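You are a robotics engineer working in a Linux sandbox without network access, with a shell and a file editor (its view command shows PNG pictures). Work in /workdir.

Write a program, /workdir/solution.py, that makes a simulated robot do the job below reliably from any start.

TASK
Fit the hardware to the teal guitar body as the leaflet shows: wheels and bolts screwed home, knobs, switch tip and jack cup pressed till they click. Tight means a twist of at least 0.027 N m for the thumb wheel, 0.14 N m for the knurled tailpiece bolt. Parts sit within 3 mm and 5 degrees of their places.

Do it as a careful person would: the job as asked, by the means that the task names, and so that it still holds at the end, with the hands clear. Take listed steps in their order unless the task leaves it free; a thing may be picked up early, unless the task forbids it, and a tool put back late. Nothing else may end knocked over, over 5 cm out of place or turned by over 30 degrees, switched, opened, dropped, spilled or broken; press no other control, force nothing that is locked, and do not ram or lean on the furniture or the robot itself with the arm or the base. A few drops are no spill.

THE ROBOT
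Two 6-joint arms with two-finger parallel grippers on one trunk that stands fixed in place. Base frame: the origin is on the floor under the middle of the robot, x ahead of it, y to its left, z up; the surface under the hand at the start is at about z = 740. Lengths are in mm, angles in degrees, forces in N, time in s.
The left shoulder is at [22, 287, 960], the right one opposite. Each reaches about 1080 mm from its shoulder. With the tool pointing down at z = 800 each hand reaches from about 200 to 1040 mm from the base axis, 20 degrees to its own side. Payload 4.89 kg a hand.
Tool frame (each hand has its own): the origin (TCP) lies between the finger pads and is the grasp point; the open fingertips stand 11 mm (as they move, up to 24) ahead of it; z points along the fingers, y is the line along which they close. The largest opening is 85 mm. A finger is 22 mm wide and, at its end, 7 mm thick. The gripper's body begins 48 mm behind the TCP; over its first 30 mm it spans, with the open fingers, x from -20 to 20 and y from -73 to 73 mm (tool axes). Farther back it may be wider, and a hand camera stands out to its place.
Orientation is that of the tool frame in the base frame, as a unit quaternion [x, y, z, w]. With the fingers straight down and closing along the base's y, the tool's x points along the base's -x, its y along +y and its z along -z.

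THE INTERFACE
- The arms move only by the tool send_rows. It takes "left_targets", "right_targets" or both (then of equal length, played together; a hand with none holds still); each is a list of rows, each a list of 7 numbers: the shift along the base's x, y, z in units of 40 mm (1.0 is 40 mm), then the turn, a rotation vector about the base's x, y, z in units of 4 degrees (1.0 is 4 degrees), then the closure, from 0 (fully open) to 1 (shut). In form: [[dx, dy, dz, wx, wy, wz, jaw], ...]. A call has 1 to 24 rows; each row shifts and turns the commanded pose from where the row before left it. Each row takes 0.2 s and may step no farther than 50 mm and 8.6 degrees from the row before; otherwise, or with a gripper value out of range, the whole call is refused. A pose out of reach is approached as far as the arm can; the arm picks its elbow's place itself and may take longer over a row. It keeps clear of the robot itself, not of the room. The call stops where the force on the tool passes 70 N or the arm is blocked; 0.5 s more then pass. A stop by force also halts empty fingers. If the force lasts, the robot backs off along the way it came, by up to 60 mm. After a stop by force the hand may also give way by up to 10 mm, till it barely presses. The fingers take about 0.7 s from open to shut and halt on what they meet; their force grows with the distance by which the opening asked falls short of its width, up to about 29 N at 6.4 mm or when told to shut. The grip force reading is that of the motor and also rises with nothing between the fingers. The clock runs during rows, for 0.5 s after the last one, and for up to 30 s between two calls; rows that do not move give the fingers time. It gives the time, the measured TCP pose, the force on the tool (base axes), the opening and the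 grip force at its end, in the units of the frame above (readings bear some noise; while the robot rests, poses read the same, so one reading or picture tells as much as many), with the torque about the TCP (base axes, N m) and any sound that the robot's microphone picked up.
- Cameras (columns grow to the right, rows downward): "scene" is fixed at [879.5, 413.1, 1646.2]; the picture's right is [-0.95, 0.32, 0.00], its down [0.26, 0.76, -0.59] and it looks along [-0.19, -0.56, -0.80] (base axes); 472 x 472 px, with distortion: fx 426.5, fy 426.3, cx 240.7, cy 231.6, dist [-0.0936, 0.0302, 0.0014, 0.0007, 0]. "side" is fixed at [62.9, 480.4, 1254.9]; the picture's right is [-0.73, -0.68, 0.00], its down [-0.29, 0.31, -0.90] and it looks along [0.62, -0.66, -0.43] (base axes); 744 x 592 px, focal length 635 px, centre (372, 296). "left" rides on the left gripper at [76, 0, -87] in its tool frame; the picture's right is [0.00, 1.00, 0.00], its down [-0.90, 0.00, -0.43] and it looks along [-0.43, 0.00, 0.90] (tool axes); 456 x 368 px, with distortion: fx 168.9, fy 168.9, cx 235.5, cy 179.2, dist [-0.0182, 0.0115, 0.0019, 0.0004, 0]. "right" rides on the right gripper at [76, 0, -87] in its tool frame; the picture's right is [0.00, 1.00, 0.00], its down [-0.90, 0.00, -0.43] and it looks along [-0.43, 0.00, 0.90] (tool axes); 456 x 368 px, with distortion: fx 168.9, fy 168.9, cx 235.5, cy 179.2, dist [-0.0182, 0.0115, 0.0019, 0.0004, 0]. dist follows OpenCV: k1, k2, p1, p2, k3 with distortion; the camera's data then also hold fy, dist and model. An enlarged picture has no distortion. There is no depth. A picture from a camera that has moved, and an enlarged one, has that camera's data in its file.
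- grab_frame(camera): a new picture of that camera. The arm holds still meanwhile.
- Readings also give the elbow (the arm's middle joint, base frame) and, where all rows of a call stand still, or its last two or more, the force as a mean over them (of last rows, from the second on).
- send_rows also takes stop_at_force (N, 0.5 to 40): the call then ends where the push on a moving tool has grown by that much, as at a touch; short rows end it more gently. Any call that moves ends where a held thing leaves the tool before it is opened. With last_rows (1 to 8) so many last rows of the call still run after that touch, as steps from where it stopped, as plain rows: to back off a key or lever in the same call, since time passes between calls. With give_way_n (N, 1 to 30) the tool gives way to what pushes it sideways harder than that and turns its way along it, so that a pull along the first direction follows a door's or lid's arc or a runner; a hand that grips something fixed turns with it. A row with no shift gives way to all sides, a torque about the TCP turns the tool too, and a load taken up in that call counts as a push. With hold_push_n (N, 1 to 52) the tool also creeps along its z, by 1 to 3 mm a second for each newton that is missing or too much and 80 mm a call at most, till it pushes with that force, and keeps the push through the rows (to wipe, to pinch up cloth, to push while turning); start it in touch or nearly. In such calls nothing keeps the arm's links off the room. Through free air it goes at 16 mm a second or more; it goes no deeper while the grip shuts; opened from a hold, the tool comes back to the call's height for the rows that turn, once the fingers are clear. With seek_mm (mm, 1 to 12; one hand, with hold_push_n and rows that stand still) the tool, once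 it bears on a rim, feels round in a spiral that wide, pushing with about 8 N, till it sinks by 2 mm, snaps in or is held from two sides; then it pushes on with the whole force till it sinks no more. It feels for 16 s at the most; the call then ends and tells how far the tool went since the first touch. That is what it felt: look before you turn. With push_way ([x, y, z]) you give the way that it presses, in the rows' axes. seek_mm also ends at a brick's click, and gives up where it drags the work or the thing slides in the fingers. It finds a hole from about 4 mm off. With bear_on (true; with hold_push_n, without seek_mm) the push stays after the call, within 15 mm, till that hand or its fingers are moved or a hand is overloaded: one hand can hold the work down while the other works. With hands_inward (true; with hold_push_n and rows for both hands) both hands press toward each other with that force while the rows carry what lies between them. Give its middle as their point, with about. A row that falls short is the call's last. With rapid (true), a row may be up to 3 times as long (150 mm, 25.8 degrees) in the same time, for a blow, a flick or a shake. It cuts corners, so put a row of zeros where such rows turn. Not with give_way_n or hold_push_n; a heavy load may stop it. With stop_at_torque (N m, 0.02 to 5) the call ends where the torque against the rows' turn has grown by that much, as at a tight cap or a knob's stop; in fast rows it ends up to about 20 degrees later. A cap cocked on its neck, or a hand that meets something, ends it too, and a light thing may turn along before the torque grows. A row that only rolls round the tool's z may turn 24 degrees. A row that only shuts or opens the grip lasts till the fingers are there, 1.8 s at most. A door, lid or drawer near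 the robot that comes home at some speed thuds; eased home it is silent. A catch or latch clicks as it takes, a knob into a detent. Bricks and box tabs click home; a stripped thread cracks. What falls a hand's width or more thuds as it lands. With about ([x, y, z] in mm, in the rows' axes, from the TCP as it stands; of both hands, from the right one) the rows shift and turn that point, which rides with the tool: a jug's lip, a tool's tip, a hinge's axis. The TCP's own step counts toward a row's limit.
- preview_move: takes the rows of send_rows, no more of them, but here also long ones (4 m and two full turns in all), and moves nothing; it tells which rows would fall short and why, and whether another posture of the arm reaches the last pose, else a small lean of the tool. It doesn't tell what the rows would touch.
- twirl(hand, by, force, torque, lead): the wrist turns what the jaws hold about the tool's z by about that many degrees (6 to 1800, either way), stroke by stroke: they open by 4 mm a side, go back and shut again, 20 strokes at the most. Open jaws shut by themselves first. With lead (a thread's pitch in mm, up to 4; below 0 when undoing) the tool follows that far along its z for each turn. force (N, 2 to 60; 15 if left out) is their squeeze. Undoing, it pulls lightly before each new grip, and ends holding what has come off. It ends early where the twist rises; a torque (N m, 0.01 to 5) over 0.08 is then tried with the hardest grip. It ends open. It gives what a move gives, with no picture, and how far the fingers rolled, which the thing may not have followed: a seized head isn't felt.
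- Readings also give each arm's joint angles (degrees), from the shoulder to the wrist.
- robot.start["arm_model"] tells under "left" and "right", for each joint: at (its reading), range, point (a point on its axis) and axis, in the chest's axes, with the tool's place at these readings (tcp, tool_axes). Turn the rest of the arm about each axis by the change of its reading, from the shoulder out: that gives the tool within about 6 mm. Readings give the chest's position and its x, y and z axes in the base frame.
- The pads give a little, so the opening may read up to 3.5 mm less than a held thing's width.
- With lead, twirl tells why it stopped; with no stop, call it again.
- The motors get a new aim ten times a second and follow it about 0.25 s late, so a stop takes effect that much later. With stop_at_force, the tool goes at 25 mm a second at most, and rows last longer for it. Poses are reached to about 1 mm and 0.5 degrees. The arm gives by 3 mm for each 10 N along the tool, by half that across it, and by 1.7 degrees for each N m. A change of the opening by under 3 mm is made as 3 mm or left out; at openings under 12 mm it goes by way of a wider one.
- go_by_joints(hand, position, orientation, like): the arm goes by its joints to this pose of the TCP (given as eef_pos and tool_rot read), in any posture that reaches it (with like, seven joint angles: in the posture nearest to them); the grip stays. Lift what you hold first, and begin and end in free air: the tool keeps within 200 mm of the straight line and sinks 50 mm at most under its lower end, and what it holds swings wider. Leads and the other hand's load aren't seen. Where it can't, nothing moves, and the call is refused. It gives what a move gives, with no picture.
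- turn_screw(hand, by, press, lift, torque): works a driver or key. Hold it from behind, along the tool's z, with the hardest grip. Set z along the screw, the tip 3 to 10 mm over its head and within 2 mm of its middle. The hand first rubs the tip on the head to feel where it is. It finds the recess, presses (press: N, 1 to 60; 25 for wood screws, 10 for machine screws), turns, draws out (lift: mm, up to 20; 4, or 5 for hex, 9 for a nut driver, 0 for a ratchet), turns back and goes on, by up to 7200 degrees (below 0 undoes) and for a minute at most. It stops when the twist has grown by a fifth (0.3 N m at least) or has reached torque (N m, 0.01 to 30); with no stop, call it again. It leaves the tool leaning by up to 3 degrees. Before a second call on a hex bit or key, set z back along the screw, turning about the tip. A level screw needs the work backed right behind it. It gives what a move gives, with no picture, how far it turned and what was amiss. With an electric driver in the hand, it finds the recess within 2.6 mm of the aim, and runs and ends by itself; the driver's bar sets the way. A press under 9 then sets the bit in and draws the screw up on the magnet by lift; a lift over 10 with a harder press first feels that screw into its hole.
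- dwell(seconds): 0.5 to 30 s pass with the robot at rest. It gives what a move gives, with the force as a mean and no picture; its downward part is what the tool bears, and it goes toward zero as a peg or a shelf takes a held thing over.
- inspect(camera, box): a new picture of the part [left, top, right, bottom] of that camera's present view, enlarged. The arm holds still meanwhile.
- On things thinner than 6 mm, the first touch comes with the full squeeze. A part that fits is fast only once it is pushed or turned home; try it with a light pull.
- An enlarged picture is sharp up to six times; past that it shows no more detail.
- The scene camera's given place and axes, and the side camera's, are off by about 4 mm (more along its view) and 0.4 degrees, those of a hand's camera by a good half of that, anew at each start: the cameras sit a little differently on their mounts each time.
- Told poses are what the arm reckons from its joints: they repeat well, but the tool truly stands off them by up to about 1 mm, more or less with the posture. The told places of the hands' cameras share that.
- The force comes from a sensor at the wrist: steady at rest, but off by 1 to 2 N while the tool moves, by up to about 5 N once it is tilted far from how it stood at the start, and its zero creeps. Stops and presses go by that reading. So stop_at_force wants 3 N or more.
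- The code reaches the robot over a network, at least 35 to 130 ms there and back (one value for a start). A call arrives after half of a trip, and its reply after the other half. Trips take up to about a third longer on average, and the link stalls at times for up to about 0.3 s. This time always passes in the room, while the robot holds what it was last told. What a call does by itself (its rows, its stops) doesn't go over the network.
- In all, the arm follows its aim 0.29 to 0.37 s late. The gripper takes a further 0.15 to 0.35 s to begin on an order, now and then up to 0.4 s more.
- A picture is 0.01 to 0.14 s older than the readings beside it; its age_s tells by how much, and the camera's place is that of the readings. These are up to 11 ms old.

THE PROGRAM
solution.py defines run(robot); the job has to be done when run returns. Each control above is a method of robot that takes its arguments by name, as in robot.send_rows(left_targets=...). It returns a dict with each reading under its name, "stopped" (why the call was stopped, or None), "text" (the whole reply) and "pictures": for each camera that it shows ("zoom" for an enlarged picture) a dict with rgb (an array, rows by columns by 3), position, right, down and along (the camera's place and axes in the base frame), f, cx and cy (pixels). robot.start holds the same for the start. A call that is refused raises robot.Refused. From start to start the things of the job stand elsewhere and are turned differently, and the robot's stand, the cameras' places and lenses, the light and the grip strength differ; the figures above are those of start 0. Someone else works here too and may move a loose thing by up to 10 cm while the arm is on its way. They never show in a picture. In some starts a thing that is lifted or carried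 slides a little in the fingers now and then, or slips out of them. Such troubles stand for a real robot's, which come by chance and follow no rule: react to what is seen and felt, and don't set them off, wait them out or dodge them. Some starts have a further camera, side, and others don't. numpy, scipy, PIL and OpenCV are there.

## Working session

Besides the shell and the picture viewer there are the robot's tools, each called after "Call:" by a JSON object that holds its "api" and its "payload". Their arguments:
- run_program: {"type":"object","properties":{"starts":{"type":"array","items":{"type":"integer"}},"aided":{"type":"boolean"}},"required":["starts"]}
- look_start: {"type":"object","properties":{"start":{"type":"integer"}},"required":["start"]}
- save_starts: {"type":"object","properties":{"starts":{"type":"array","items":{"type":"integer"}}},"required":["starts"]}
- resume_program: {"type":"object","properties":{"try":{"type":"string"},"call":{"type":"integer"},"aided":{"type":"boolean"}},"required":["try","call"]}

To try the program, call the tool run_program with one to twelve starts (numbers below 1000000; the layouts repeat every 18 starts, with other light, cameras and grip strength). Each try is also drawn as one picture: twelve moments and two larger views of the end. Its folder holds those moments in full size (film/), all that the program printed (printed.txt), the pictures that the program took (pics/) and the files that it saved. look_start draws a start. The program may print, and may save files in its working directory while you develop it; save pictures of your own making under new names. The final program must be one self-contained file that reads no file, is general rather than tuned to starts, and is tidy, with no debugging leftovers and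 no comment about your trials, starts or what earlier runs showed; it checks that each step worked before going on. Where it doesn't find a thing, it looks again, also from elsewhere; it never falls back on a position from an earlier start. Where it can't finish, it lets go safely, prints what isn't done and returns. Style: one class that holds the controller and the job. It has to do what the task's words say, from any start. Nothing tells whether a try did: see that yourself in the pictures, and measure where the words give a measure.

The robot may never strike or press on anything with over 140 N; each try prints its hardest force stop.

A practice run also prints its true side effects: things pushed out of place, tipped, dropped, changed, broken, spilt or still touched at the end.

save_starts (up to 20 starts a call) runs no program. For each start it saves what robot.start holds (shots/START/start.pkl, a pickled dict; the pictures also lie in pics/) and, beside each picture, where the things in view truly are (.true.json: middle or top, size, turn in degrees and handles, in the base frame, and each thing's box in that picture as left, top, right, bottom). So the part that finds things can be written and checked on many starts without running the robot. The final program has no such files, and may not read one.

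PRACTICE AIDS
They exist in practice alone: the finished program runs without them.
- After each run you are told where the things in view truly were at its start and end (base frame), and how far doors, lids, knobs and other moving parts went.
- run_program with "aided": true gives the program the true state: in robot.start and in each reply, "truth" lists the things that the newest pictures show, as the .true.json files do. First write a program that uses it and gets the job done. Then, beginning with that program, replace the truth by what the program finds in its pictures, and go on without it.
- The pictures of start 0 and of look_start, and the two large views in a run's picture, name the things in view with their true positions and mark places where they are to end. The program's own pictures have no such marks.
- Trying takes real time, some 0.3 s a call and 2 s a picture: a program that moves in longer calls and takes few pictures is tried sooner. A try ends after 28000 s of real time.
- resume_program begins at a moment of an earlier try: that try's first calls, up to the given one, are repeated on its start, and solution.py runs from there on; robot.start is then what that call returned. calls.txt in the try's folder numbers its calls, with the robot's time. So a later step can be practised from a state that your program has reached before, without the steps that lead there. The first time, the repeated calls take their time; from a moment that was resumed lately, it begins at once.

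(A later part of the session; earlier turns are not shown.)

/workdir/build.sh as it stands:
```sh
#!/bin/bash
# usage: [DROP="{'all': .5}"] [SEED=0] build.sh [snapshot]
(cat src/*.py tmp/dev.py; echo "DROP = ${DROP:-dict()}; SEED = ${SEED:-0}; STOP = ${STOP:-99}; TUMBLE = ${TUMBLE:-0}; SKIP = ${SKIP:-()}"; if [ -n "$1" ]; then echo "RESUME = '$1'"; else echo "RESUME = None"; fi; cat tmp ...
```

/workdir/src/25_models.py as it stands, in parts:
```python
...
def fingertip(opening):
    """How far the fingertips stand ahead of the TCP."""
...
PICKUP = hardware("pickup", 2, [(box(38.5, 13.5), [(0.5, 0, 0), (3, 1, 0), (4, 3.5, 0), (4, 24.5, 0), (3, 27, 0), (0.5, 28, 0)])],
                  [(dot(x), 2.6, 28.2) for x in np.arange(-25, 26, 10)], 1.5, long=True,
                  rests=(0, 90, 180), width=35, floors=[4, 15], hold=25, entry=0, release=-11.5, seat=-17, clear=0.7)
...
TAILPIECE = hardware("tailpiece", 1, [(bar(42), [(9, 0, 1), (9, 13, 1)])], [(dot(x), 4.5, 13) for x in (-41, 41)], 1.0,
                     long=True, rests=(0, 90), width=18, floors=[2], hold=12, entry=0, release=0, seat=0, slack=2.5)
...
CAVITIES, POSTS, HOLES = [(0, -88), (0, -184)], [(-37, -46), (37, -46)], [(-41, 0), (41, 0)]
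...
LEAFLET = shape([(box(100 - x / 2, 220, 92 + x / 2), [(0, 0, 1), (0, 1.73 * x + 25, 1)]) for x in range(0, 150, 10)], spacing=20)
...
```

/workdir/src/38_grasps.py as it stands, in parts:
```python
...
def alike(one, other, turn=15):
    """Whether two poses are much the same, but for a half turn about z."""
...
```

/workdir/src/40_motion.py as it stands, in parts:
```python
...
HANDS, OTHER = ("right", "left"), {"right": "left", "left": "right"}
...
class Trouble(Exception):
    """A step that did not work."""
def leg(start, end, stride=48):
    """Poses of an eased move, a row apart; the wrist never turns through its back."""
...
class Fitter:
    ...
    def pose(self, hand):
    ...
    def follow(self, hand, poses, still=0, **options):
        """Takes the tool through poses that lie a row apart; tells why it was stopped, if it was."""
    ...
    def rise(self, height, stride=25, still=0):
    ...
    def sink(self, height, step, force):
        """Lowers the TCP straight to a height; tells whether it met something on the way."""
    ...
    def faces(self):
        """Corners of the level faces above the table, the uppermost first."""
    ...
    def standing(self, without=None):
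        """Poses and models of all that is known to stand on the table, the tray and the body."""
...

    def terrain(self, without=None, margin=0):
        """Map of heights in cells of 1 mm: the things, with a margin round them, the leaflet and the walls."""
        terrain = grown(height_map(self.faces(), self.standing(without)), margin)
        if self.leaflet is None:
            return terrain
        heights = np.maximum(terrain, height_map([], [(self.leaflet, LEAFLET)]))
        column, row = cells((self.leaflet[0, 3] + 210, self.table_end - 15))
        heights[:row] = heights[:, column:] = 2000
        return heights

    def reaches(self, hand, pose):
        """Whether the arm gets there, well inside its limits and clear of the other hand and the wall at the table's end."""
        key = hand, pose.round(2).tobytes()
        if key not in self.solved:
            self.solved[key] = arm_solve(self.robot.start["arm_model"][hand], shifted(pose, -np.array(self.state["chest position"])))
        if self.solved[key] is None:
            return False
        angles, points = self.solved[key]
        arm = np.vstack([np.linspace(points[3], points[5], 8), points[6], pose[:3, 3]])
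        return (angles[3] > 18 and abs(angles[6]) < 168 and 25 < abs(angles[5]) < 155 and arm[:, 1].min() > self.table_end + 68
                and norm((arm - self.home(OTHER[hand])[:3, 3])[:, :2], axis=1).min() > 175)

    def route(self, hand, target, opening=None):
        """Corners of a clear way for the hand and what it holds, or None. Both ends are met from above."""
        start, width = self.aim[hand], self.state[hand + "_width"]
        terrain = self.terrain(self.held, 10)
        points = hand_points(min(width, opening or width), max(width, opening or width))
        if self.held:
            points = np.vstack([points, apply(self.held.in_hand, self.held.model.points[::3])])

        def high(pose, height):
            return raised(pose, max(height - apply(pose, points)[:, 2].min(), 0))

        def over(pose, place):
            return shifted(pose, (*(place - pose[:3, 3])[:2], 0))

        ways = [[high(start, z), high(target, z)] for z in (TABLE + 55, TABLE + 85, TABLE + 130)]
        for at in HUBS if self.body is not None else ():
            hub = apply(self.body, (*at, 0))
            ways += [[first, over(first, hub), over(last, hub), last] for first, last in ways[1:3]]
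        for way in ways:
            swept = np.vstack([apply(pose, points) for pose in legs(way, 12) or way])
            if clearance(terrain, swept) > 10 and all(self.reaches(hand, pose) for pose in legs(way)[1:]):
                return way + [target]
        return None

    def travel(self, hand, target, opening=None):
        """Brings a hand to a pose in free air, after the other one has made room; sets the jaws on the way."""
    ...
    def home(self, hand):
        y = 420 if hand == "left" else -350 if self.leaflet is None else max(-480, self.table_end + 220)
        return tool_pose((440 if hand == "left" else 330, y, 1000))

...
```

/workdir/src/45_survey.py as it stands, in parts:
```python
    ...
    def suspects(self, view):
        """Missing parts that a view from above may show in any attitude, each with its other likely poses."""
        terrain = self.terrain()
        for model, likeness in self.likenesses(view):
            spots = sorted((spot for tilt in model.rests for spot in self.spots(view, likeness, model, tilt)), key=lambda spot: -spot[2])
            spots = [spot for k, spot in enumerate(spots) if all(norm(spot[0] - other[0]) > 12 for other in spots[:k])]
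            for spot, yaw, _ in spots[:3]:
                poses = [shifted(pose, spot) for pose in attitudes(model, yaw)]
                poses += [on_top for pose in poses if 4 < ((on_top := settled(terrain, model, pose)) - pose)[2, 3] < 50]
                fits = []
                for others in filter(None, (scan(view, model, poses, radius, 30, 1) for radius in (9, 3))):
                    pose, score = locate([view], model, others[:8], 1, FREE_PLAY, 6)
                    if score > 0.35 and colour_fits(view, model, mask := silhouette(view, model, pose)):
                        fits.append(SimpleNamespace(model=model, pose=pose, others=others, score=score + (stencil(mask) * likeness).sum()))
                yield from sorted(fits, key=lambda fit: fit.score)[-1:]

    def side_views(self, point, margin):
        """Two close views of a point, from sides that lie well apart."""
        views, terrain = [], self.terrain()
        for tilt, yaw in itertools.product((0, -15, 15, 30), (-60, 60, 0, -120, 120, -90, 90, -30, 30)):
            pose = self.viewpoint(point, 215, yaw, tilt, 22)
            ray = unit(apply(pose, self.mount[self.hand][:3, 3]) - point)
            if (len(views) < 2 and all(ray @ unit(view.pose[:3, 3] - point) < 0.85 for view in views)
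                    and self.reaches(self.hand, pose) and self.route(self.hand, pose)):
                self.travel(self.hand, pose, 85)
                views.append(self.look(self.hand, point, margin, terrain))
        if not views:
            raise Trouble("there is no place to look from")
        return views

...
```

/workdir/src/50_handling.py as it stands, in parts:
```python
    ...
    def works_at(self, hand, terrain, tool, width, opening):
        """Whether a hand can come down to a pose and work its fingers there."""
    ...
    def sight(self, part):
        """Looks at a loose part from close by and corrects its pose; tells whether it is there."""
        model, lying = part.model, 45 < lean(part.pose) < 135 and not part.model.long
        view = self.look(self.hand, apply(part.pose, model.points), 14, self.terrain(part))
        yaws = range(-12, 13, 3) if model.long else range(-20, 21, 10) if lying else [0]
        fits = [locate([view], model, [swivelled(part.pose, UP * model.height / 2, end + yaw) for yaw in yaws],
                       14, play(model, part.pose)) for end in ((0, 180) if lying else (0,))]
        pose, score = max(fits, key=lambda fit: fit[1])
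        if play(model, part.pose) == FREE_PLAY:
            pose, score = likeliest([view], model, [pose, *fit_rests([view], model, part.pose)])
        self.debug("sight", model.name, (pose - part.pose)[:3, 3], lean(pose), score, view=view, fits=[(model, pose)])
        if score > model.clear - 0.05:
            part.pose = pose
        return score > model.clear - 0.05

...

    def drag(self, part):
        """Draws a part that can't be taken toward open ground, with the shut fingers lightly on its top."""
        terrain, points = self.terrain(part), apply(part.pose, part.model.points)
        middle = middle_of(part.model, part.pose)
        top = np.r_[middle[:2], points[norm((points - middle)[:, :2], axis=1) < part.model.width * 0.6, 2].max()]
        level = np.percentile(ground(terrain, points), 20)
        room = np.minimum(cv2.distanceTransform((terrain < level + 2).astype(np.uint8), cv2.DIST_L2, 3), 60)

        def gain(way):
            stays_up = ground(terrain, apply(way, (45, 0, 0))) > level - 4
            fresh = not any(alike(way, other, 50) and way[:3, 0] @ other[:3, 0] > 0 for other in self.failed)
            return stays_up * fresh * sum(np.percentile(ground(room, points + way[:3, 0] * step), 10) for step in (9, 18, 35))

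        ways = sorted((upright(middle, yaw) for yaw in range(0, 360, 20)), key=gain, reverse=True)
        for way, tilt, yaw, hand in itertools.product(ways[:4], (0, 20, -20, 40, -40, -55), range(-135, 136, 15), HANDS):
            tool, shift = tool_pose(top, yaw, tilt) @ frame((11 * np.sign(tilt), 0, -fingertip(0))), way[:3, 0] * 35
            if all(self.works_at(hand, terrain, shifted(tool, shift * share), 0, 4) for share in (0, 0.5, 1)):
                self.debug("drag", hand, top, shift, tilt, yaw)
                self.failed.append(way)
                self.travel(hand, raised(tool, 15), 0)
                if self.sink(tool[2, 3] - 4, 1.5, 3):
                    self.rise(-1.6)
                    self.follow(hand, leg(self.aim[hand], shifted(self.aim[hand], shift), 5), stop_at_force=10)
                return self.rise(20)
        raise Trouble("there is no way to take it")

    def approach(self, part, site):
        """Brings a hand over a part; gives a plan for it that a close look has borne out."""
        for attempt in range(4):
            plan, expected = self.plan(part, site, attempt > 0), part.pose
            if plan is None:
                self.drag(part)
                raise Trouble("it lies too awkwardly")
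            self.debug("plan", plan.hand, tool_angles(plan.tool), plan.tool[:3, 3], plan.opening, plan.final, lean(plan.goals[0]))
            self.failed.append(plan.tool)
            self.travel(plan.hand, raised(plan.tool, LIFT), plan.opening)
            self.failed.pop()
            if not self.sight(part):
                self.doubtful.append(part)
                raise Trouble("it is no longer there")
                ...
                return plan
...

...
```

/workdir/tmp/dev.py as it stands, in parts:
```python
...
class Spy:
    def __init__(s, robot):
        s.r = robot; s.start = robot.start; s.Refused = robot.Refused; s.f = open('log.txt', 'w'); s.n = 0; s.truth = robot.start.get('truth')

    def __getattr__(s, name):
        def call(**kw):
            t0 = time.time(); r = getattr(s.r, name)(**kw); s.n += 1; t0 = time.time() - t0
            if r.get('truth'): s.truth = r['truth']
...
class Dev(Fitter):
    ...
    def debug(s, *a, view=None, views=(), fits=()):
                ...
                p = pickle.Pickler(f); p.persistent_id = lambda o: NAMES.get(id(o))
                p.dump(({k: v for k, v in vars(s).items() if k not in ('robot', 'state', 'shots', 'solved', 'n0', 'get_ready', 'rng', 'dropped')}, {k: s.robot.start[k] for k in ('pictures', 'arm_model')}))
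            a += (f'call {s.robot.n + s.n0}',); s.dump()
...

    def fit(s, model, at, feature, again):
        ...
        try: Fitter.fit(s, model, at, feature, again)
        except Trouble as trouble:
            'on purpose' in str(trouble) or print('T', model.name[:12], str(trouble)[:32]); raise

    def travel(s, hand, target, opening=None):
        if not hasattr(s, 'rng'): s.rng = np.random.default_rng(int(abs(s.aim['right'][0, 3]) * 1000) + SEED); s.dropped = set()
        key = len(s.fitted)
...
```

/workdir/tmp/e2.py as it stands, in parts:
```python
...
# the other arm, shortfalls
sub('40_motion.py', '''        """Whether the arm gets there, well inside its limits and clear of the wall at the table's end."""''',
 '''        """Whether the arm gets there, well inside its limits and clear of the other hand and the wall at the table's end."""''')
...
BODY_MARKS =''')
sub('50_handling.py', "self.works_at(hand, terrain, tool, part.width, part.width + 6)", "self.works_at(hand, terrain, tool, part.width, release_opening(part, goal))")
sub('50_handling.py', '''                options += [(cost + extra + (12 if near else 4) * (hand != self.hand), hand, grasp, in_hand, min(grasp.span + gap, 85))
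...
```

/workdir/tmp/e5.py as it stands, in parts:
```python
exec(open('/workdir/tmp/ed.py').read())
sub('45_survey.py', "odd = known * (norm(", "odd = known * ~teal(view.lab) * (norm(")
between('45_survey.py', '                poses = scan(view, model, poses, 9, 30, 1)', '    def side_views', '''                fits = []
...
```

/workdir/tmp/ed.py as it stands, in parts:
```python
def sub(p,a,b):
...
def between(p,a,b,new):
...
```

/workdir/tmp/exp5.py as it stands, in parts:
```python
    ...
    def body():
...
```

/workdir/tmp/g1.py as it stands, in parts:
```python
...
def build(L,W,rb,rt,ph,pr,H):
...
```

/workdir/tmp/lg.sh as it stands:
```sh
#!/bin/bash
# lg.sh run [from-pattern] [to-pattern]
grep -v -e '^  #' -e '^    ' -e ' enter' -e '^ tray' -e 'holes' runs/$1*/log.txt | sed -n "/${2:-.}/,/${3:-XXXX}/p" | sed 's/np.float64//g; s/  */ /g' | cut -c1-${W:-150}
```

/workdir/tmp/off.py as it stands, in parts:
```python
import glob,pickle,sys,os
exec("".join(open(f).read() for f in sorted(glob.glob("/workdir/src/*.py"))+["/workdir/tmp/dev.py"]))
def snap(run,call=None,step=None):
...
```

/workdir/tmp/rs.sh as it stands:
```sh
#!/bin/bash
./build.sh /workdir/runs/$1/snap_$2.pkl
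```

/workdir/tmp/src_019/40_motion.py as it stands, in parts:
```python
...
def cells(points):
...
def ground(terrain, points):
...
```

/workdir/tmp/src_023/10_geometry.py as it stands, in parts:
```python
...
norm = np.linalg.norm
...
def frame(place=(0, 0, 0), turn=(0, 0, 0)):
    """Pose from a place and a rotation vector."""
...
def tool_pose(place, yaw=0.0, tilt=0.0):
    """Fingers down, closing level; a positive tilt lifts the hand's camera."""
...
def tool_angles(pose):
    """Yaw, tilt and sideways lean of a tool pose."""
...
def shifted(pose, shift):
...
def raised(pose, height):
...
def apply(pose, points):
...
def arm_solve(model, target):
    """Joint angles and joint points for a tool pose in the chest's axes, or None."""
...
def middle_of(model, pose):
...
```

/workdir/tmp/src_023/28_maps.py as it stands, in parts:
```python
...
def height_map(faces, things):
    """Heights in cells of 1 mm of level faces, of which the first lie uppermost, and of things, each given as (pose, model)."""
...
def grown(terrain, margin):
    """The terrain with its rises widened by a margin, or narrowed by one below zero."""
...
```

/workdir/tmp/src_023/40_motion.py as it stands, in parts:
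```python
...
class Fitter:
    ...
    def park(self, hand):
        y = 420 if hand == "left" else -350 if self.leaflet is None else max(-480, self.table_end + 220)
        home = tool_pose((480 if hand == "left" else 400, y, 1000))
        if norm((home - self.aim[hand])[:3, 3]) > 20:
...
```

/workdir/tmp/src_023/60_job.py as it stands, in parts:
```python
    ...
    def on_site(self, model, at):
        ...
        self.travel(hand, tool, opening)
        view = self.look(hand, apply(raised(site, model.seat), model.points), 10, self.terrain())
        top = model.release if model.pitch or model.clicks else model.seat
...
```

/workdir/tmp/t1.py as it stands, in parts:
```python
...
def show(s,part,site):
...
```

View /workdir/tmp/a.png

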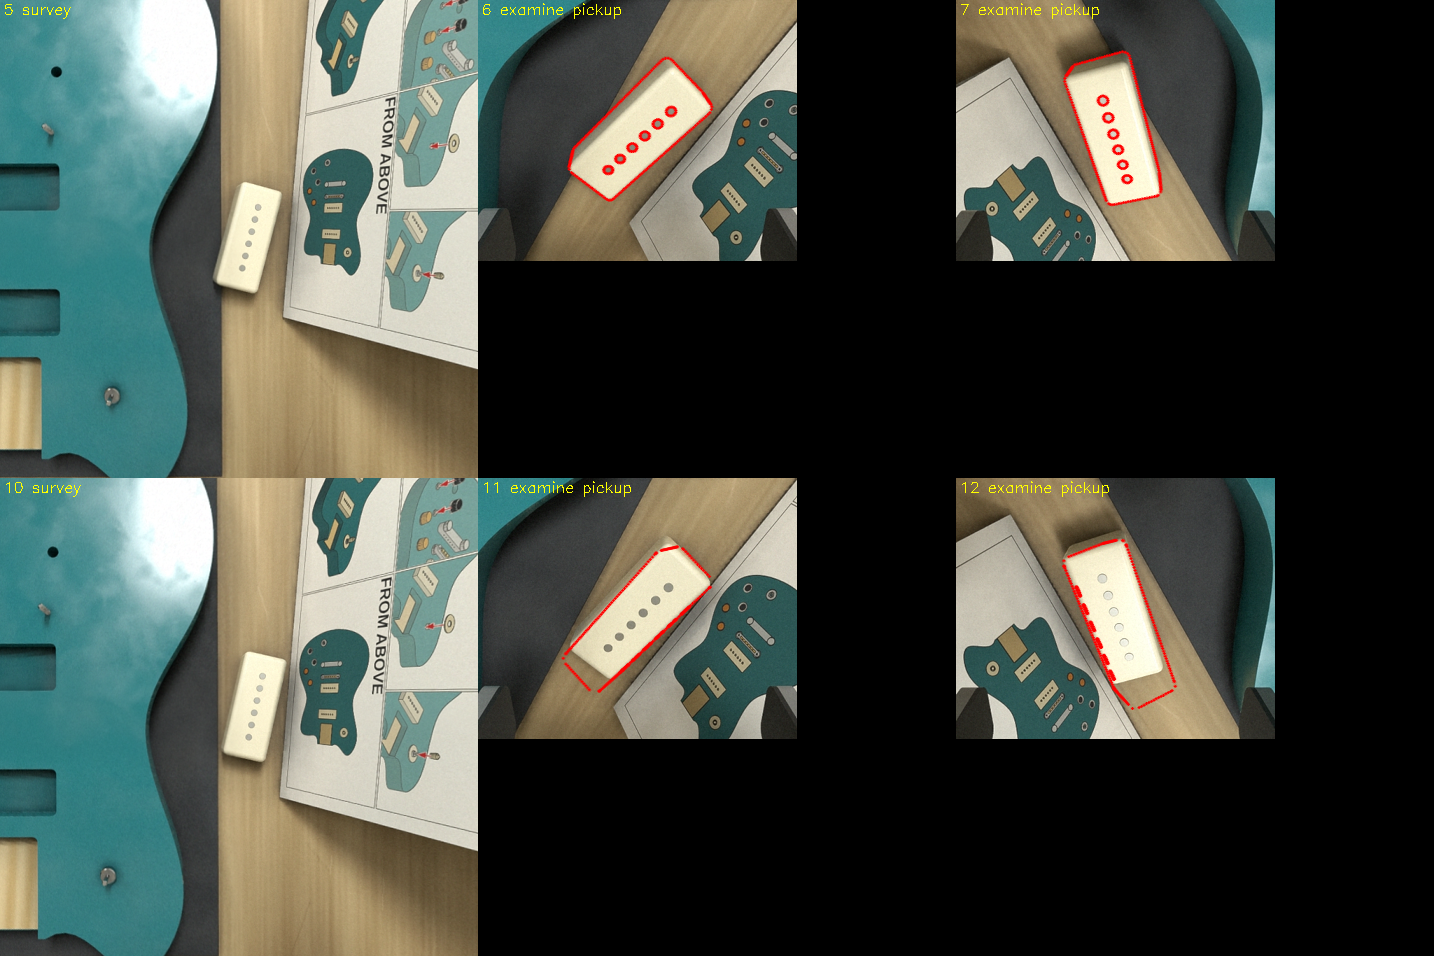

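```bash
cd /workdir; cat > tmp/e6.py <<'EOF'
exec(open('/workdir/tmp/ed.py').read())
between('40_motion.py', '        arm = np.vstack(', '    def route(', '''        arm = np.vstack([np.linspace(points[3], points[4], 8), points[5:], pose[:3, 3]])
        return (angles[3] > 18 and abs(angles[6]) < 168 and 25 < abs(angles[5]) < 155
                and points[3:, 1].min() > self.table_end + 68
                and norm((arm - self.home(OTHER[hand])[:3, 3])[:, :2], axis=1).min() > 170)

''')
sub('40_motion.py', '(440 if hand == "left" else 330, y, 1000)', '(480 if hand == "left" else 400, y, 1000)')
between('40_motion.py', '    def terrain(self', '    def reaches(', '''    def relief(self, without=None):
        """Map of the heights of the things, in cells of 1 mm."""
        return height_map(self.faces(), self.standing(without))

    def terrain(self, without=None, margin=0):
        """Map of the heights to keep clear of: the things, with a margin round them, the leaflet and the walls."""
        terrain = grown(self.relief(without), margin)
        if self.leaflet is None:
            return terrain
        heights = np.maximum(terrain, height_map([], [(self.leaflet, LEAFLET)]))
        column, row = cells((self.leaflet[0, 3] + 210, self.table_end - 15))
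        heights[:row] = heights[:, column:] = 2000
        return heights

''')
sub('45_survey.py', '''        terrain = self.terrain()
        for model, likeness''', '''        terrain = self.relief()
        for model, likeness''')
sub('45_survey.py', "views, terrain = [], self.terrain()", "views, terrain = [], self.relief()")
sub('50_handling.py', "14, self.terrain(part))", "14, self.relief(part))")
sub('60_job.py', "10, self.terrain())", "10, self.relief())")
between('50_handling.py', '    def drag(self', '    def approach(self', '''    def escapes(self, part, terrain):
        """Ways and distances by which a part can be slid toward open ground within reach, the best first."""
        points, middle = apply(part.pose, part.model.points), middle_of(part.model, part.pose)
        level, found = np.percentile(ground(terrain, points), 20), []
        room = np.minimum(cv2.distanceTransform((terrain < level + 6).astype(np.uint8), cv2.DIST_L2, 3), 50)
        for way in (upright(middle, yaw) for yaw in range(0, 360, 10)):
            stale = sum(alike(way, other, 35) and way[:3, 0] @ other[:3, 0] > 0 for other in self.failed)
            for distance in range(10, 121, 10):
                slid, end = points + way[:3, 0] * distance, apply(way, (distance, 0, 0))
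                blocked = [(ground(terrain, cloud) > level + 2).mean() for cloud in (points, slid)]
                if blocked[1] > blocked[0] + 0.03 or ground(terrain, end + way[:3, 0] * 15) < level - 4:
                    break
                gain = np.percentile(ground(room, slid), 5) - 0.12 * distance - 0.3 * max(norm(end[:2]) - 1000, 0)
                found += [(gain - 20 * stale, way, distance)] * (distance > 20)
        return [entry[1:] for entry in sorted(found, key=lambda entry: -entry[0])]

    def drag(self, part):
        """Draws a part that can't be taken toward open ground, with the shut fingers lightly on its top."""
        terrain, points = self.terrain(part), apply(part.pose, part.model.points)
        middle = middle_of(part.model, part.pose)
        top = np.r_[middle[:2], points[norm((points - middle)[:, :2], axis=1) < part.model.width * 0.6, 2].max()]
        tools = [tool_pose(top, yaw, tilt) @ frame((11 * np.sign(tilt), 0, -fingertip(0)))
                 for tilt in (0, 20, -20, 40, -40, -55) for yaw in sorted(range(-150, 151, 15), key=abs)]
        stances = [(hand, tool) for tool in tools for hand in HANDS if self.works_at(hand, terrain, tool, 0, 4)]
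        for (way, distance), (hand, tool) in itertools.product(self.escapes(part, terrain)[:30], stances):
            path = [shifted(tool, way[:3, 0] * step) for step in range(10, distance + 1, 10)]
            if all(self.works_at(hand, terrain, pose, 0, 4) for pose in path) and self.route(hand, raised(tool, 15), 0):
                self.debug("drag", hand, top, way[:3, 0] * distance, tool_angles(tool))
                self.failed.append(way)
                self.travel(hand, raised(tool, 15), 0)
                if self.sink(tool[2, 3] - 4, 1.5, 3):
                    self.rise(-2.8)
                    self.follow(hand, leg(self.aim[hand], shifted(self.aim[hand], way[:3, 0] * distance), 6), stop_at_force=10)
                part.pose = self.pose(hand)
                return self.rise(20)
        raise Trouble("there is no way to take it")

''')
EOF
python tmp/e6.py
python - <<'EOF'
s=open('/workdir/tmp/dev.py').read()
s=s.replace("            t0 = time.time(); r =","            if s.n >= MAXCALLS or time.time() - s.t0 > MAXTIME: raise KeyboardInterrupt\n            t0 = time.time(); r =")
s=s.replace("s.n = 0; s.truth","s.t0 = time.time(); s.n = 0; s.truth")
s=s.replace("""        except Trouble as trouble:
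            'on purpose' in str(trouble) or print('T', model.name[:12], str(trouble)[:32]); raise""","""        except Trouble as trouble:
            if 'on purpose' not in str(trouble):
                print('T', model.name[:12], str(trouble)[:32]); s.troubles = getattr(s, 'troubles', 0) + (3 if 'nowhere' in str(trouble) else 1)
                if s.troubles >= MAXTROUBLE: s.debug('TROUBLE', str(trouble)); raise KeyboardInterrupt
            raise""")
s=s.replace("'rng', 'dropped')","'rng', 'dropped', 'troubles')")
open('/workdir/tmp/dev.py','w').write(s)
s=open('/workdir/build.sh').read()
s=s.replace('SKIP = ${SKIP:-()}','SKIP = ${SKIP:-()}; MAXCALLS = ${MAXCALLS:-1400}; MAXTIME = ${MAXTIME:-99999}; MAXTROUBLE = ${MAXTROUBLE:-6}')
open('/workdir/build.sh','w').write(s)
EOF
cat > tmp/t10.py <<'EOF'
exec(open('/workdir/tmp/t1.py').read().split("if __name__")[0])
def trial(run,call,model,pose,at):
    s=snap(run,call); part=SimpleNamespace(model=model,pose=pose); s.loose.append(part); site=s.body@frame((*at,0))
    s.travel=lambda *a,**k: None; s.sink=lambda *a: False; s.rise=lambda *a: None
    for k in range(3):
        pl,g=show(s,part,site)
        if pl: break
        t=time.time(); p0=part.pose; out=[]; s.debug=lambda *a,**k:(print(*a),out.append(a))
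        try: s.drag(part)
        except Trouble as e: print(e,time.time()-t); break
        part.pose=shifted(p0,out[-1][3]); print('   t',time.time()-t)
trial('023_start107',62,PICKUP,upright((797,-203,741.5),77),CAVITIES[0])
trial('023_start93',93,PICKUP,upright((1025,-650,740),3),CAVITIES[1])
trial('023_start103',489,TAILPIECE,upright((643,-189,785),0),(0,0))
EOF
python tmp/t10.py; python - <<'EOF'
exec(open('/workdir/tmp/off.py').read())
s=snap('023_start107',62); print(arm_solve(s.robot.start['arm_model']['right'],shifted(tool_pose((567,-441,884),-25),(0,0,-960))), s.table_end)
EOF
```

```text
   pickup [ 797. -203.  756.] 0 -> right [77.  0.  0.] 41 False [45. 62.  0.] 0 gap 0.0 [ 0. -0. -0.] 0.6 s
   pickup [1025. -650.  740.] 0 NONE 1.1
drag right [1025.  -650.   768.2] [-118.18   20.84    0.  ] [-45. -55.  -0.]
   t 0.4322819709777832
   pickup [ 907. -629.  754.] 0 -> right [-42. -45.   0.] 85 False [45. 62.  0.] 0 gap 0.0 [ -0. -45.   0.] 4.3 s
   tailpiece [ 643. -189.  785.] 0 NONE 0.4
drag right [ 643. -189.  798.] [-22.98 -19.28   0.  ] [0. 0. 0.]
   t 1.1637568473815918
   tailpiece [ 620. -208.  792.] 0 -> right [0. 0. 0.] 32 True [0. 0. 0.] 0 gap 0.0 [-0. -0.  0.] 0.2 s
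(array([-17.69,  11.87,   0.  , 117.73, 129.61,  90.  ,   7.31]), array([[  60.  , -420.  ,    0.  ],
       [ 101.89, -288.53,    0.  ],
       [ 101.89, -288.53,    0.  ],
       [ 145.44, -439.91,  415.92],
       [ 433.13, -531.6 ,  166.  ],
       [ 471.72, -410.67,  166.  ],
       [ 567.02, -441.07,   66.  ]])) -578.0
```

```bash
cd /workdir; MAXCALLS=130 MAXTROUBLE=4 STOP=1 tmp/rs.sh 023_start107 62
```

```text
(no output)
```

Call:
{"api": "resume_program", "payload": {"try": "023_start107", "call": 62}}

```text
start 107: the program ran to its end; ended at 280 s after 74 calls; force stops 0; side effects: none; picture: runs/029_start107/film.png
truly, at the start (base frame, mm): cream pickup middle [878.0, -349.0, 754.0], turned -86.0 degrees; cream pickup middle [692.0, -488.0, 754.0], turned 52.0 degrees; six-saddle bridge middle [860.0, -504.0, 746.0], turned 115.0 degrees; tailpiece middle [548.0, -524.0, 746.0], turned -138.0 degrees; cream switch ring middle [582.0, 145.0, 765.0], turned -90.0 degrees; thumb wheel middle [630.0, 170.0, 766.0], turned -90.0 degrees; knurled tailpiece bolt middle [745.0, 170.0, 758.0], turned -90.0 degrees; orange ribbed knob middle [513.0, 150.0, 748.0], turned -3.0 degrees; black ribbed knob middle [470.0, 270.0, 748.0], turned 9.0 degrees; thumb wheel middle [643.0, 132.0, 758.0], turned -92.0 degrees; knurled tailpiece bolt middle [745.0, 120.0, 758.0], turned -90.0 degrees; orange ribbed knob middle [521.0, 225.0, 748.0], turned -160.0 degrees; black ribbed knob middle [615.0, 222.0, 748.0], turned 47.0 degrees; cream switch tip middle [611.0, 140.0, 761.0], turned -154.0 degrees; jack cup middle [685.0, 120.0, 759.0], turned -90.0 degrees; black lead middle [519.0, 316.0, 743.0]
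truly, at the end (base frame, mm): cream pickup middle [797.0, -203.0, 756.0], turned 166.0 degrees; cream pickup middle [692.0, -488.0, 754.0], turned 52.0 degrees; six-saddle bridge middle [860.0, -504.0, 746.0], turned 115.0 degrees; tailpiece middle [548.0, -524.0, 746.0], turned -138.0 degrees; cream switch ring middle [582.0, 145.0, 765.0], turned -90.0 degrees; thumb wheel middle [630.0, 170.0, 766.0], turned -90.0 degrees; knurled tailpiece bolt middle [745.0, 170.0, 758.0], turned -90.0 degrees; orange ribbed knob middle [513.0, 150.0, 748.0], turned -3.0 degrees; black ribbed knob middle [470.0, 270.0, 748.0], turned 9.0 degrees; thumb wheel middle [643.0, 132.0, 758.0], turned -92.0 degrees; knurled tailpiece bolt middle [745.0, 120.0, 758.0], turned -90.0 degrees; orange ribbed knob middle [521.0, 225.0, 748.0], turned -160.0 degrees; black ribbed knob middle [615.0, 222.0, 748.0], turned 47.0 degrees; cream switch tip middle [611.0, 140.0, 761.0], turned -154.0 degrees; jack cup middle [685.0, 120.0, 759.0], turned -90.0 degrees; leaflet middle [946.0, -68.0, 873.0], turned -95.0 degrees
T pickup it lies too awkwardly
T pickup it lies too awkwardly
T pickup it lies too awkwardly
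T pickup it lies too awkwardly
stop after 0
```

```bash
cd /workdir; tmp/lg.sh 029 | head -40; grep -A7 "^ drag" runs/029*/log.txt | cut -c1-170 | head -20; MAXCALLS=130 MAXTROUBLE=4 STOP=2 tmp/rs.sh 023_start93 93
```

```text
 === step pickup 0 call 62
[0] survey [ 673.2 -173.7 740. ]
[2] examine pickup [ 796.64 -202.76 756.33] 3.94 0.89 0.91 1.8
 drag right [ 796.64 -202.76 771.34] [ 0. 30. 0.] [0. 0. 0.]
 TROUBLE it lies too awkwardly
 === step pickup 1 call 76
[3] body [-0.39 -0.62 0.02] 0.2 0.83 0.83
[4] on site pickup [ -4.35 0.49 -19.24] -0.01 0.45
[5] survey [ 796.9 -198.8 740. ]
[7] examine pickup [ 796.73 -202.89 756.01] 4.08 0.89 0.92 1.87
 drag right [ 796.73 -202.89 771.07] [ -0. -30. 0.] [0. 0. 0.]
 TROUBLE it lies too awkwardly
 === step pickup 2 call 96
[8] body [ 0.03 -0.06 -0.06] 0.22 0.83 0.82
[9] on site pickup [ -4.32 0.73 -18.95] -0.01 0.44
[10] survey [ 796.8 -211.9 740. ]
[12] examine pickup [ 796.78 -202.96 756.24] 4.06 0.92 0.95 1.85
 drag right [ 796.78 -202.96 771.31] [ 0. 30. 0.] [0. 0. 0.]
 TROUBLE it lies too awkwardly
 === step pickup 3 call 116
[13] body [-0.15 -0.07 -0.01] 0.18 0.83 0.83
[14] on site pickup [ -4.14 0.85 -19.35] 0.02 0.45
[15] survey [ 796.9 -199.9 740. ]
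[17] examine pickup [ 796.92 -202.88 756.09] 3.97 0.92 0.94 1.81
 drag right [ 796.92 -202.88 771.14] [ -0. -30. 0.] [0. 0. 0.]
 TROUBLE it lies too awkwardly
 drag right [ 796.64 -202.76  771.34] [ 0. 30.  0.] [0. 0. 0.]
  #10 t149/6 r 11  [796.7, -203.1, 810.1] [0.1, 0.1, 0.2] F[-0.6, 0.1, 0.6] Tz0.0 w0.0 g30.1 
    off [ 0.06 -0.34 -0.24] [0.23 0.11 0.11]
  #11 t152/4 r 13 {'stop_at_force': 3} [796.8, -203.0, 795.2] [0.2, 0.1, 0.1] F[-0.2, 0.2, 1.4] Tz0.01 w0.0 g30.4 stopped in row 13 (rightF's li
  #12 t153/1 r 1  [796.8, -203.0, 795.1] [0.2, 0.1, 0.1] F[-1.5, -0.4, 6.5] Tz0.01 w0.0 g28.4 
  #13 t154/2 r 7 {'stop_at_force': 10} [796.9, -198.8, 795.2] [0.2, 0.1, 0.2] F[-1.2, 3.2, 4.9] Tz-0.03 w0.0 g27.9 stopped in row 4 (rightF's lin
  #14 t156/1 r 2  [796.1, -200.7, 812.2] [0.2, -0.0, 0.2] F[-0.4, 0.5, -0.9] Tz-0.01 w0.0 g30.1 
 TROUBLE it lies too awkwardly
--
 drag right [ 796.73 -202.89  771.07] [ -0. -30.   0.] [0. 0. 0.]
  #30 t190/6 r 11  [796.6, -203.2, 809.6] [0.1, 0.0, 0.0] F[-0.5, 0.1, 0.5] Tz0.0 w0.0 g30.8 
    off [-0.13 -0.31 -0.47] [-0.    0.    0.11]
  #31 t194/4 r 13 {'stop_at_force': 3} [796.6, -203.3, 795.3] [0.1, 0.0, 0.0] F[0.0, 0.2, 1.2] Tz0.01 w0.0 g28.3 stopped in row 13 (rightF's li
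  #32 t195/1 r 1  [796.6, -203.3, 795.2] [0.1, 0.0, 0.0] F[-1.3, -0.4, 6.4] Tz0.03 w0.0 g28.0 
  #33 t196/2 r 7 {'stop_at_force': 10} [796.8, -211.9, 795.5] [0.1, 0.0, 0.0] F[-1.9, -0.9, 5.2] Tz-0.01 w0.0 g28.1 stopped in row 5 (rightF's lin
  #34 t197/1 r 2  [796.7, -210.9, 812.6] [0.1, -0.1, -0.0] F[-0.6, 0.6, -0.1] Tz-0.02 w0.0 g30.6 
 TROUBLE it lies too awkwardly
--
 drag right [ 796.78 -202.96  771.31] [ 0. 30.  0.] [0. 0. 0.]
  #50 t232/4 r 11  [796.6, -202.8, 810.3] [0.1, 0.2, 0.2] F[-0.4, 0.2, -0.1] Tz0.0 w0.0 g31.0 
```

Call:
{"api": "resume_program", "payload": {"try": "023_start93", "call": 93}}

```text
start 93: the program ran to its end; ended at 461 s after 113 calls; force stops 0; side effects: none; picture: runs/030_start93/film.png
truly, at the start (base frame, mm): cream pickup middle [948.0, -608.0, 754.0], turned -87.0 degrees; cream pickup middle [840.0, -591.0, 754.0], turned 150.0 degrees; six-saddle bridge middle [730.0, -600.0, 746.0], turned -150.0 degrees; tailpiece middle [639.0, -585.0, 746.0], turned 4.0 degrees; cream switch ring middle [732.0, 45.0, 765.0], turned -90.0 degrees; thumb wheel middle [780.0, 70.0, 766.0], turned -90.0 degrees; knurled tailpiece bolt middle [895.0, 70.0, 758.0], turned -90.0 degrees; orange ribbed knob middle [620.0, 18.0, 748.0], turned -88.0 degrees; black ribbed knob middle [992.0, 94.0, 748.0], turned 118.0 degrees; thumb wheel middle [780.0, 20.0, 766.0], turned -90.0 degrees; knurled tailpiece bolt middle [895.0, 20.0, 758.0], turned -90.0 degrees; orange ribbed knob middle [630.0, 90.0, 748.0], turned 75.0 degrees; black ribbed knob middle [678.0, 2.0, 748.0], turned -142.0 degrees; cream switch tip middle [763.0, 5.0, 761.0], turned 155.0 degrees; jack cup middle [835.0, 20.0, 759.0], turned -90.0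 degrees; teal guitar body middle [760.0, -272.0, 775.0], turned -90.0 degrees
truly, at the end (base frame, mm): cream pickup middle [922.0, -585.0, 754.0], turned -87.0 degrees; cream pickup middle [760.0, -262.0, 783.0], turned 90.0 degrees; six-saddle bridge middle [730.0, -600.0, 746.0], turned -150.0 degrees; tailpiece middle [639.0, -585.0, 746.0], turned 4.0 degrees; cream switch ring middle [732.0, 45.0, 765.0], turned -90.0 degrees; thumb wheel middle [780.0, 70.0, 766.0], turned -90.0 degrees; knurled tailpiece bolt middle [895.0, 70.0, 758.0], turned -90.0 degrees; orange ribbed knob middle [620.0, 18.0, 748.0], turned -88.0 degrees; black ribbed knob middle [992.0, 94.0, 748.0], turned 118.0 degrees; thumb wheel middle [780.0, 20.0, 766.0], turned -90.0 degrees; knurled tailpiece bolt middle [895.0, 20.0, 758.0], turned -90.0 degrees; orange ribbed knob middle [630.0, 90.0, 748.0], turned 75.0 degrees; black ribbed knob middle [678.0, 2.0, 748.0], turned -142.0 degrees; cream switch tip middle [763.0, 5.0, 761.0], turned 155.0 degrees; jack cup middle [835.0, 20.0, 759.0], turned -90.0 degrees; leaflet middle [1082.0, -300.0, 873.0], turned -86.0 degrees
T pickup it lies too awkwardly
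T pickup the fingers did not close on it
T pickup the fingers did not close on it
T pickup the fingers did not close on it
stop after 1
```

```bash
cd /workdir; tmp/lg.sh 030 | head -40; grep -A7 "^ drag" runs/030*/log.txt | cut -c1-170 | head -20; grep -h leant runs/029*/log.txt runs/030*/log.txt
```

```text
 === step pickup 0 call 93
[0] survey [ 947.7 -608.03 740. ]
[1] examine pickup [1025.76 -648.58 753.97] 0.0 0.92 0.93 1.39
 drag right [1025.76 -648.58 768.07] [-103.92 60. 0. ] [120. 40. 0.]
 TROUBLE it lies too awkwardly
 === step pickup 1 call 108
[2] body [ 0.2 -0.2 0.31] -0.01 0.76 0.83
[3] on site pickup [ -4.52 0.37 -18.75] -0.02 0.41
[4] survey [ 919.2 -583.4 740. ]
[6] examine pickup [ 922.29 -589.71 753.78] 0.0 0.83 0.86 1.77
 plan right [ 3.06 0. -20. ] [ 921.87 -581.75 775.68] 59.25 False 0.0
[7] sight pickup [ 0.12 -0.02 0.21] 0.0 0.94
 TROUBLE the fingers did not close on it
 === step pickup 2 call 140
[8] body [-0.04 0.25 0.4 ] 0.01 0.75 0.82
[9] on site pickup [ -4.49 0.3 -18.8 ] -0.04 0.42
[10] survey [ 922.41 -589.73 740. ]
[12] examine pickup [ 921.95 -587.66 754.07] 0.0 0.85 0.87 1.78
 plan right [ 8.47 -14.08 -20.65] [ 917.59 -579.21 777.92] 59.25 False 0.0
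[13] sight pickup [ 0.08 -0.23 0.3 ] 0.0 0.9
 TROUBLE the fingers did not close on it
 === step pickup 3 call 173
[14] body [-0.12 -0.43 0.11] -0.0 0.76 0.83
[15] on site pickup [ -3.91 0.96 -18.94] -0.0 0.43
[16] survey [ 922.03 -587.89 740. ]
[18] examine pickup [ 922.22 -585.75 753.96] 0.0 0.82 0.85 1.78
 plan right [ 2.37 4.7 -20.07] [ 922.79 -577.42 776.67] 59.25 False 0.0
[19] sight pickup [-0.01 -0.37 0.29] 0.0 0.94
 TROUBLE the fingers did not close on it
 drag right [1025.76 -648.58  768.07] [-103.92   60.      0.  ] [120.  40.   0.]
  #10 t217/3 r 4  [1022.0, -642.6, 808.7] [120.0, 39.9, 0.1] F[-1.9, -0.1, -0.4] Tz0.2 w0.0 g25.6 
    off [-0.26 -0.08  0.18] [ 0.07  0.12 -0.03]
  #11 t220/4 r 13 {'stop_at_force': 3} [1021.9, -642.6, 793.3] [120.0, 39.9, 0.1] F[-1.2, -0.9, 0.2] Tz0.2 w0.0 g22.8 stopped in row 13 (rightF's li
  #12 t221/1 r 1  [1021.9, -642.5, 793.3] [119.9, 40.1, -0.1] F[-2.1, -0.7, 4.3] Tz0.17 w0.0 g23.1 
  #13 t227/7 r 24 {'stop_at_force': 10} [928.0, -587.9, 793.2] [120.0, 40.2, -0.3] F[0.5, -0.7, 3.3] Tz0.1 w0.0 g22.9 
  #14 t228/2 r 4 {'stop_at_force': 10} [919.2, -583.4, 793.2] [120.0, 40.2, -0.1] F[-0.1, -2.2, 4.3] Tz0.2 w0.0 g23.1 
  #15 t230/2 r 2  [918.2, -583.2, 810.0] [120.1, 39.9, 0.1] F[-1.0, -0.1, -1.2] Tz0.12 w0.0 g26.1 
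```

```bash
cd /workdir; grep -A18 "^\[7\] sight" runs/030*/log.txt | cut -c1-150; python tmp/shots.py 030 3 1 4 7 10
```

```text
[7] sight pickup [ 0.12 -0.02  0.21] 0.0 0.94
  #35 t284/1 r 2  [922.0, -581.5, 789.6] [3.2, 0.1, -20.1] F[-0.5, -0.5, -0.1] Tz0.03 w59.2 g0.1 
  #36 t286/2 r 5 {'stop_at_force': 5} [922.1, -581.7, 775.5] [3.1, -0.0, -20.1] F[-0.2, -0.4, -0.1] Tz0.03 w58.9 g0.0 
  #37 t288/3 r 1  [922.2, -581.6, 775.9] [3.1, -0.0, -20.1] F[-0.6, -0.4, 0.0] Tz0.04 w38.7 g32.8 
  #38 t290/2 r 1  [922.2, -581.6, 775.9] [3.1, -0.0, -20.1] F[-0.9, -0.6, 0.0] Tz0.07 w46.1 g0.1 
  #39 t291/1 r 1 {'stop_at_force': 5} [922.2, -581.6, 775.9] [3.1, -0.0, -20.1] F[-1.0, -0.5, 0.1] Tz0.06 w46.1 g0.0 
  #40 t293/2 r 1  [922.2, -581.6, 776.0] [3.1, -0.0, -20.1] F[-1.2, 0.1, 0.2] Tz0.07 w38.7 g33.3 
  #41 t294/2 r 1  [922.2, -581.6, 776.0] [3.1, -0.0, -20.1] F[-0.9, -0.4, 0.4] Tz0.06 w46.1 g0.1 
  #42 t295/2 r 1 {'stop_at_force': 5} [922.2, -581.6, 776.0] [3.1, -0.0, -20.1] F[-0.9, -0.8, 0.5] Tz0.06 w46.1 g0.1 
  #43 t296/2 r 1  [922.3, -581.2, 776.3] [3.3, -0.0, -20.2] F[-0.4, 0.4, 0.1] Tz0.04 w38.7 g32.7 
  #44 t298/2 r 1  [922.3, -581.2, 776.3] [3.3, -0.0, -20.2] F[-0.8, 0.3, 0.0] Tz0.05 w46.1 g0.1 
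  #45 t300/1 r 1 {'stop_at_force': 5} [922.2, -581.3, 775.4] [3.3, -0.0, -20.2] F[-0.4, 0.5, 0.4] Tz0.03 w46.1 g0.1 
  #46 t301/2 r 1  [922.2, -581.6, 775.6] [3.3, -0.0, -20.2] F[-0.3, 0.5, -0.2] Tz0.03 w39.0 g33.1 
  #47 t302/2 r 1  [922.2, -581.6, 775.6] [3.3, -0.0, -20.2] F[-0.8, 0.2, -0.1] Tz0.04 w59.2 g0.0 
 TROUBLE the fingers did not close on it
 === step pickup 2 call 140
  #48 t304/1 r 3  [922.1, -581.4, 815.5] [3.3, -0.1, -20.2] F[-0.1, -0.2, 0.0] Tz0.01 w59.2 g0.0 
  #49 t305/1 r 1  [921.8, -581.6, 828.5] [3.3, -0.0, -20.2] F[0.2, -0.3, -0.2] Tz-0.01 w59.2 g0.1 
  #50 t308/3 r 14  [786.4, -271.7, 1094.6] [0.1, 0.2, 0.1] F[-0.3, -0.1, 0.6] Tz-0.02 w85.1 g0.0 
```

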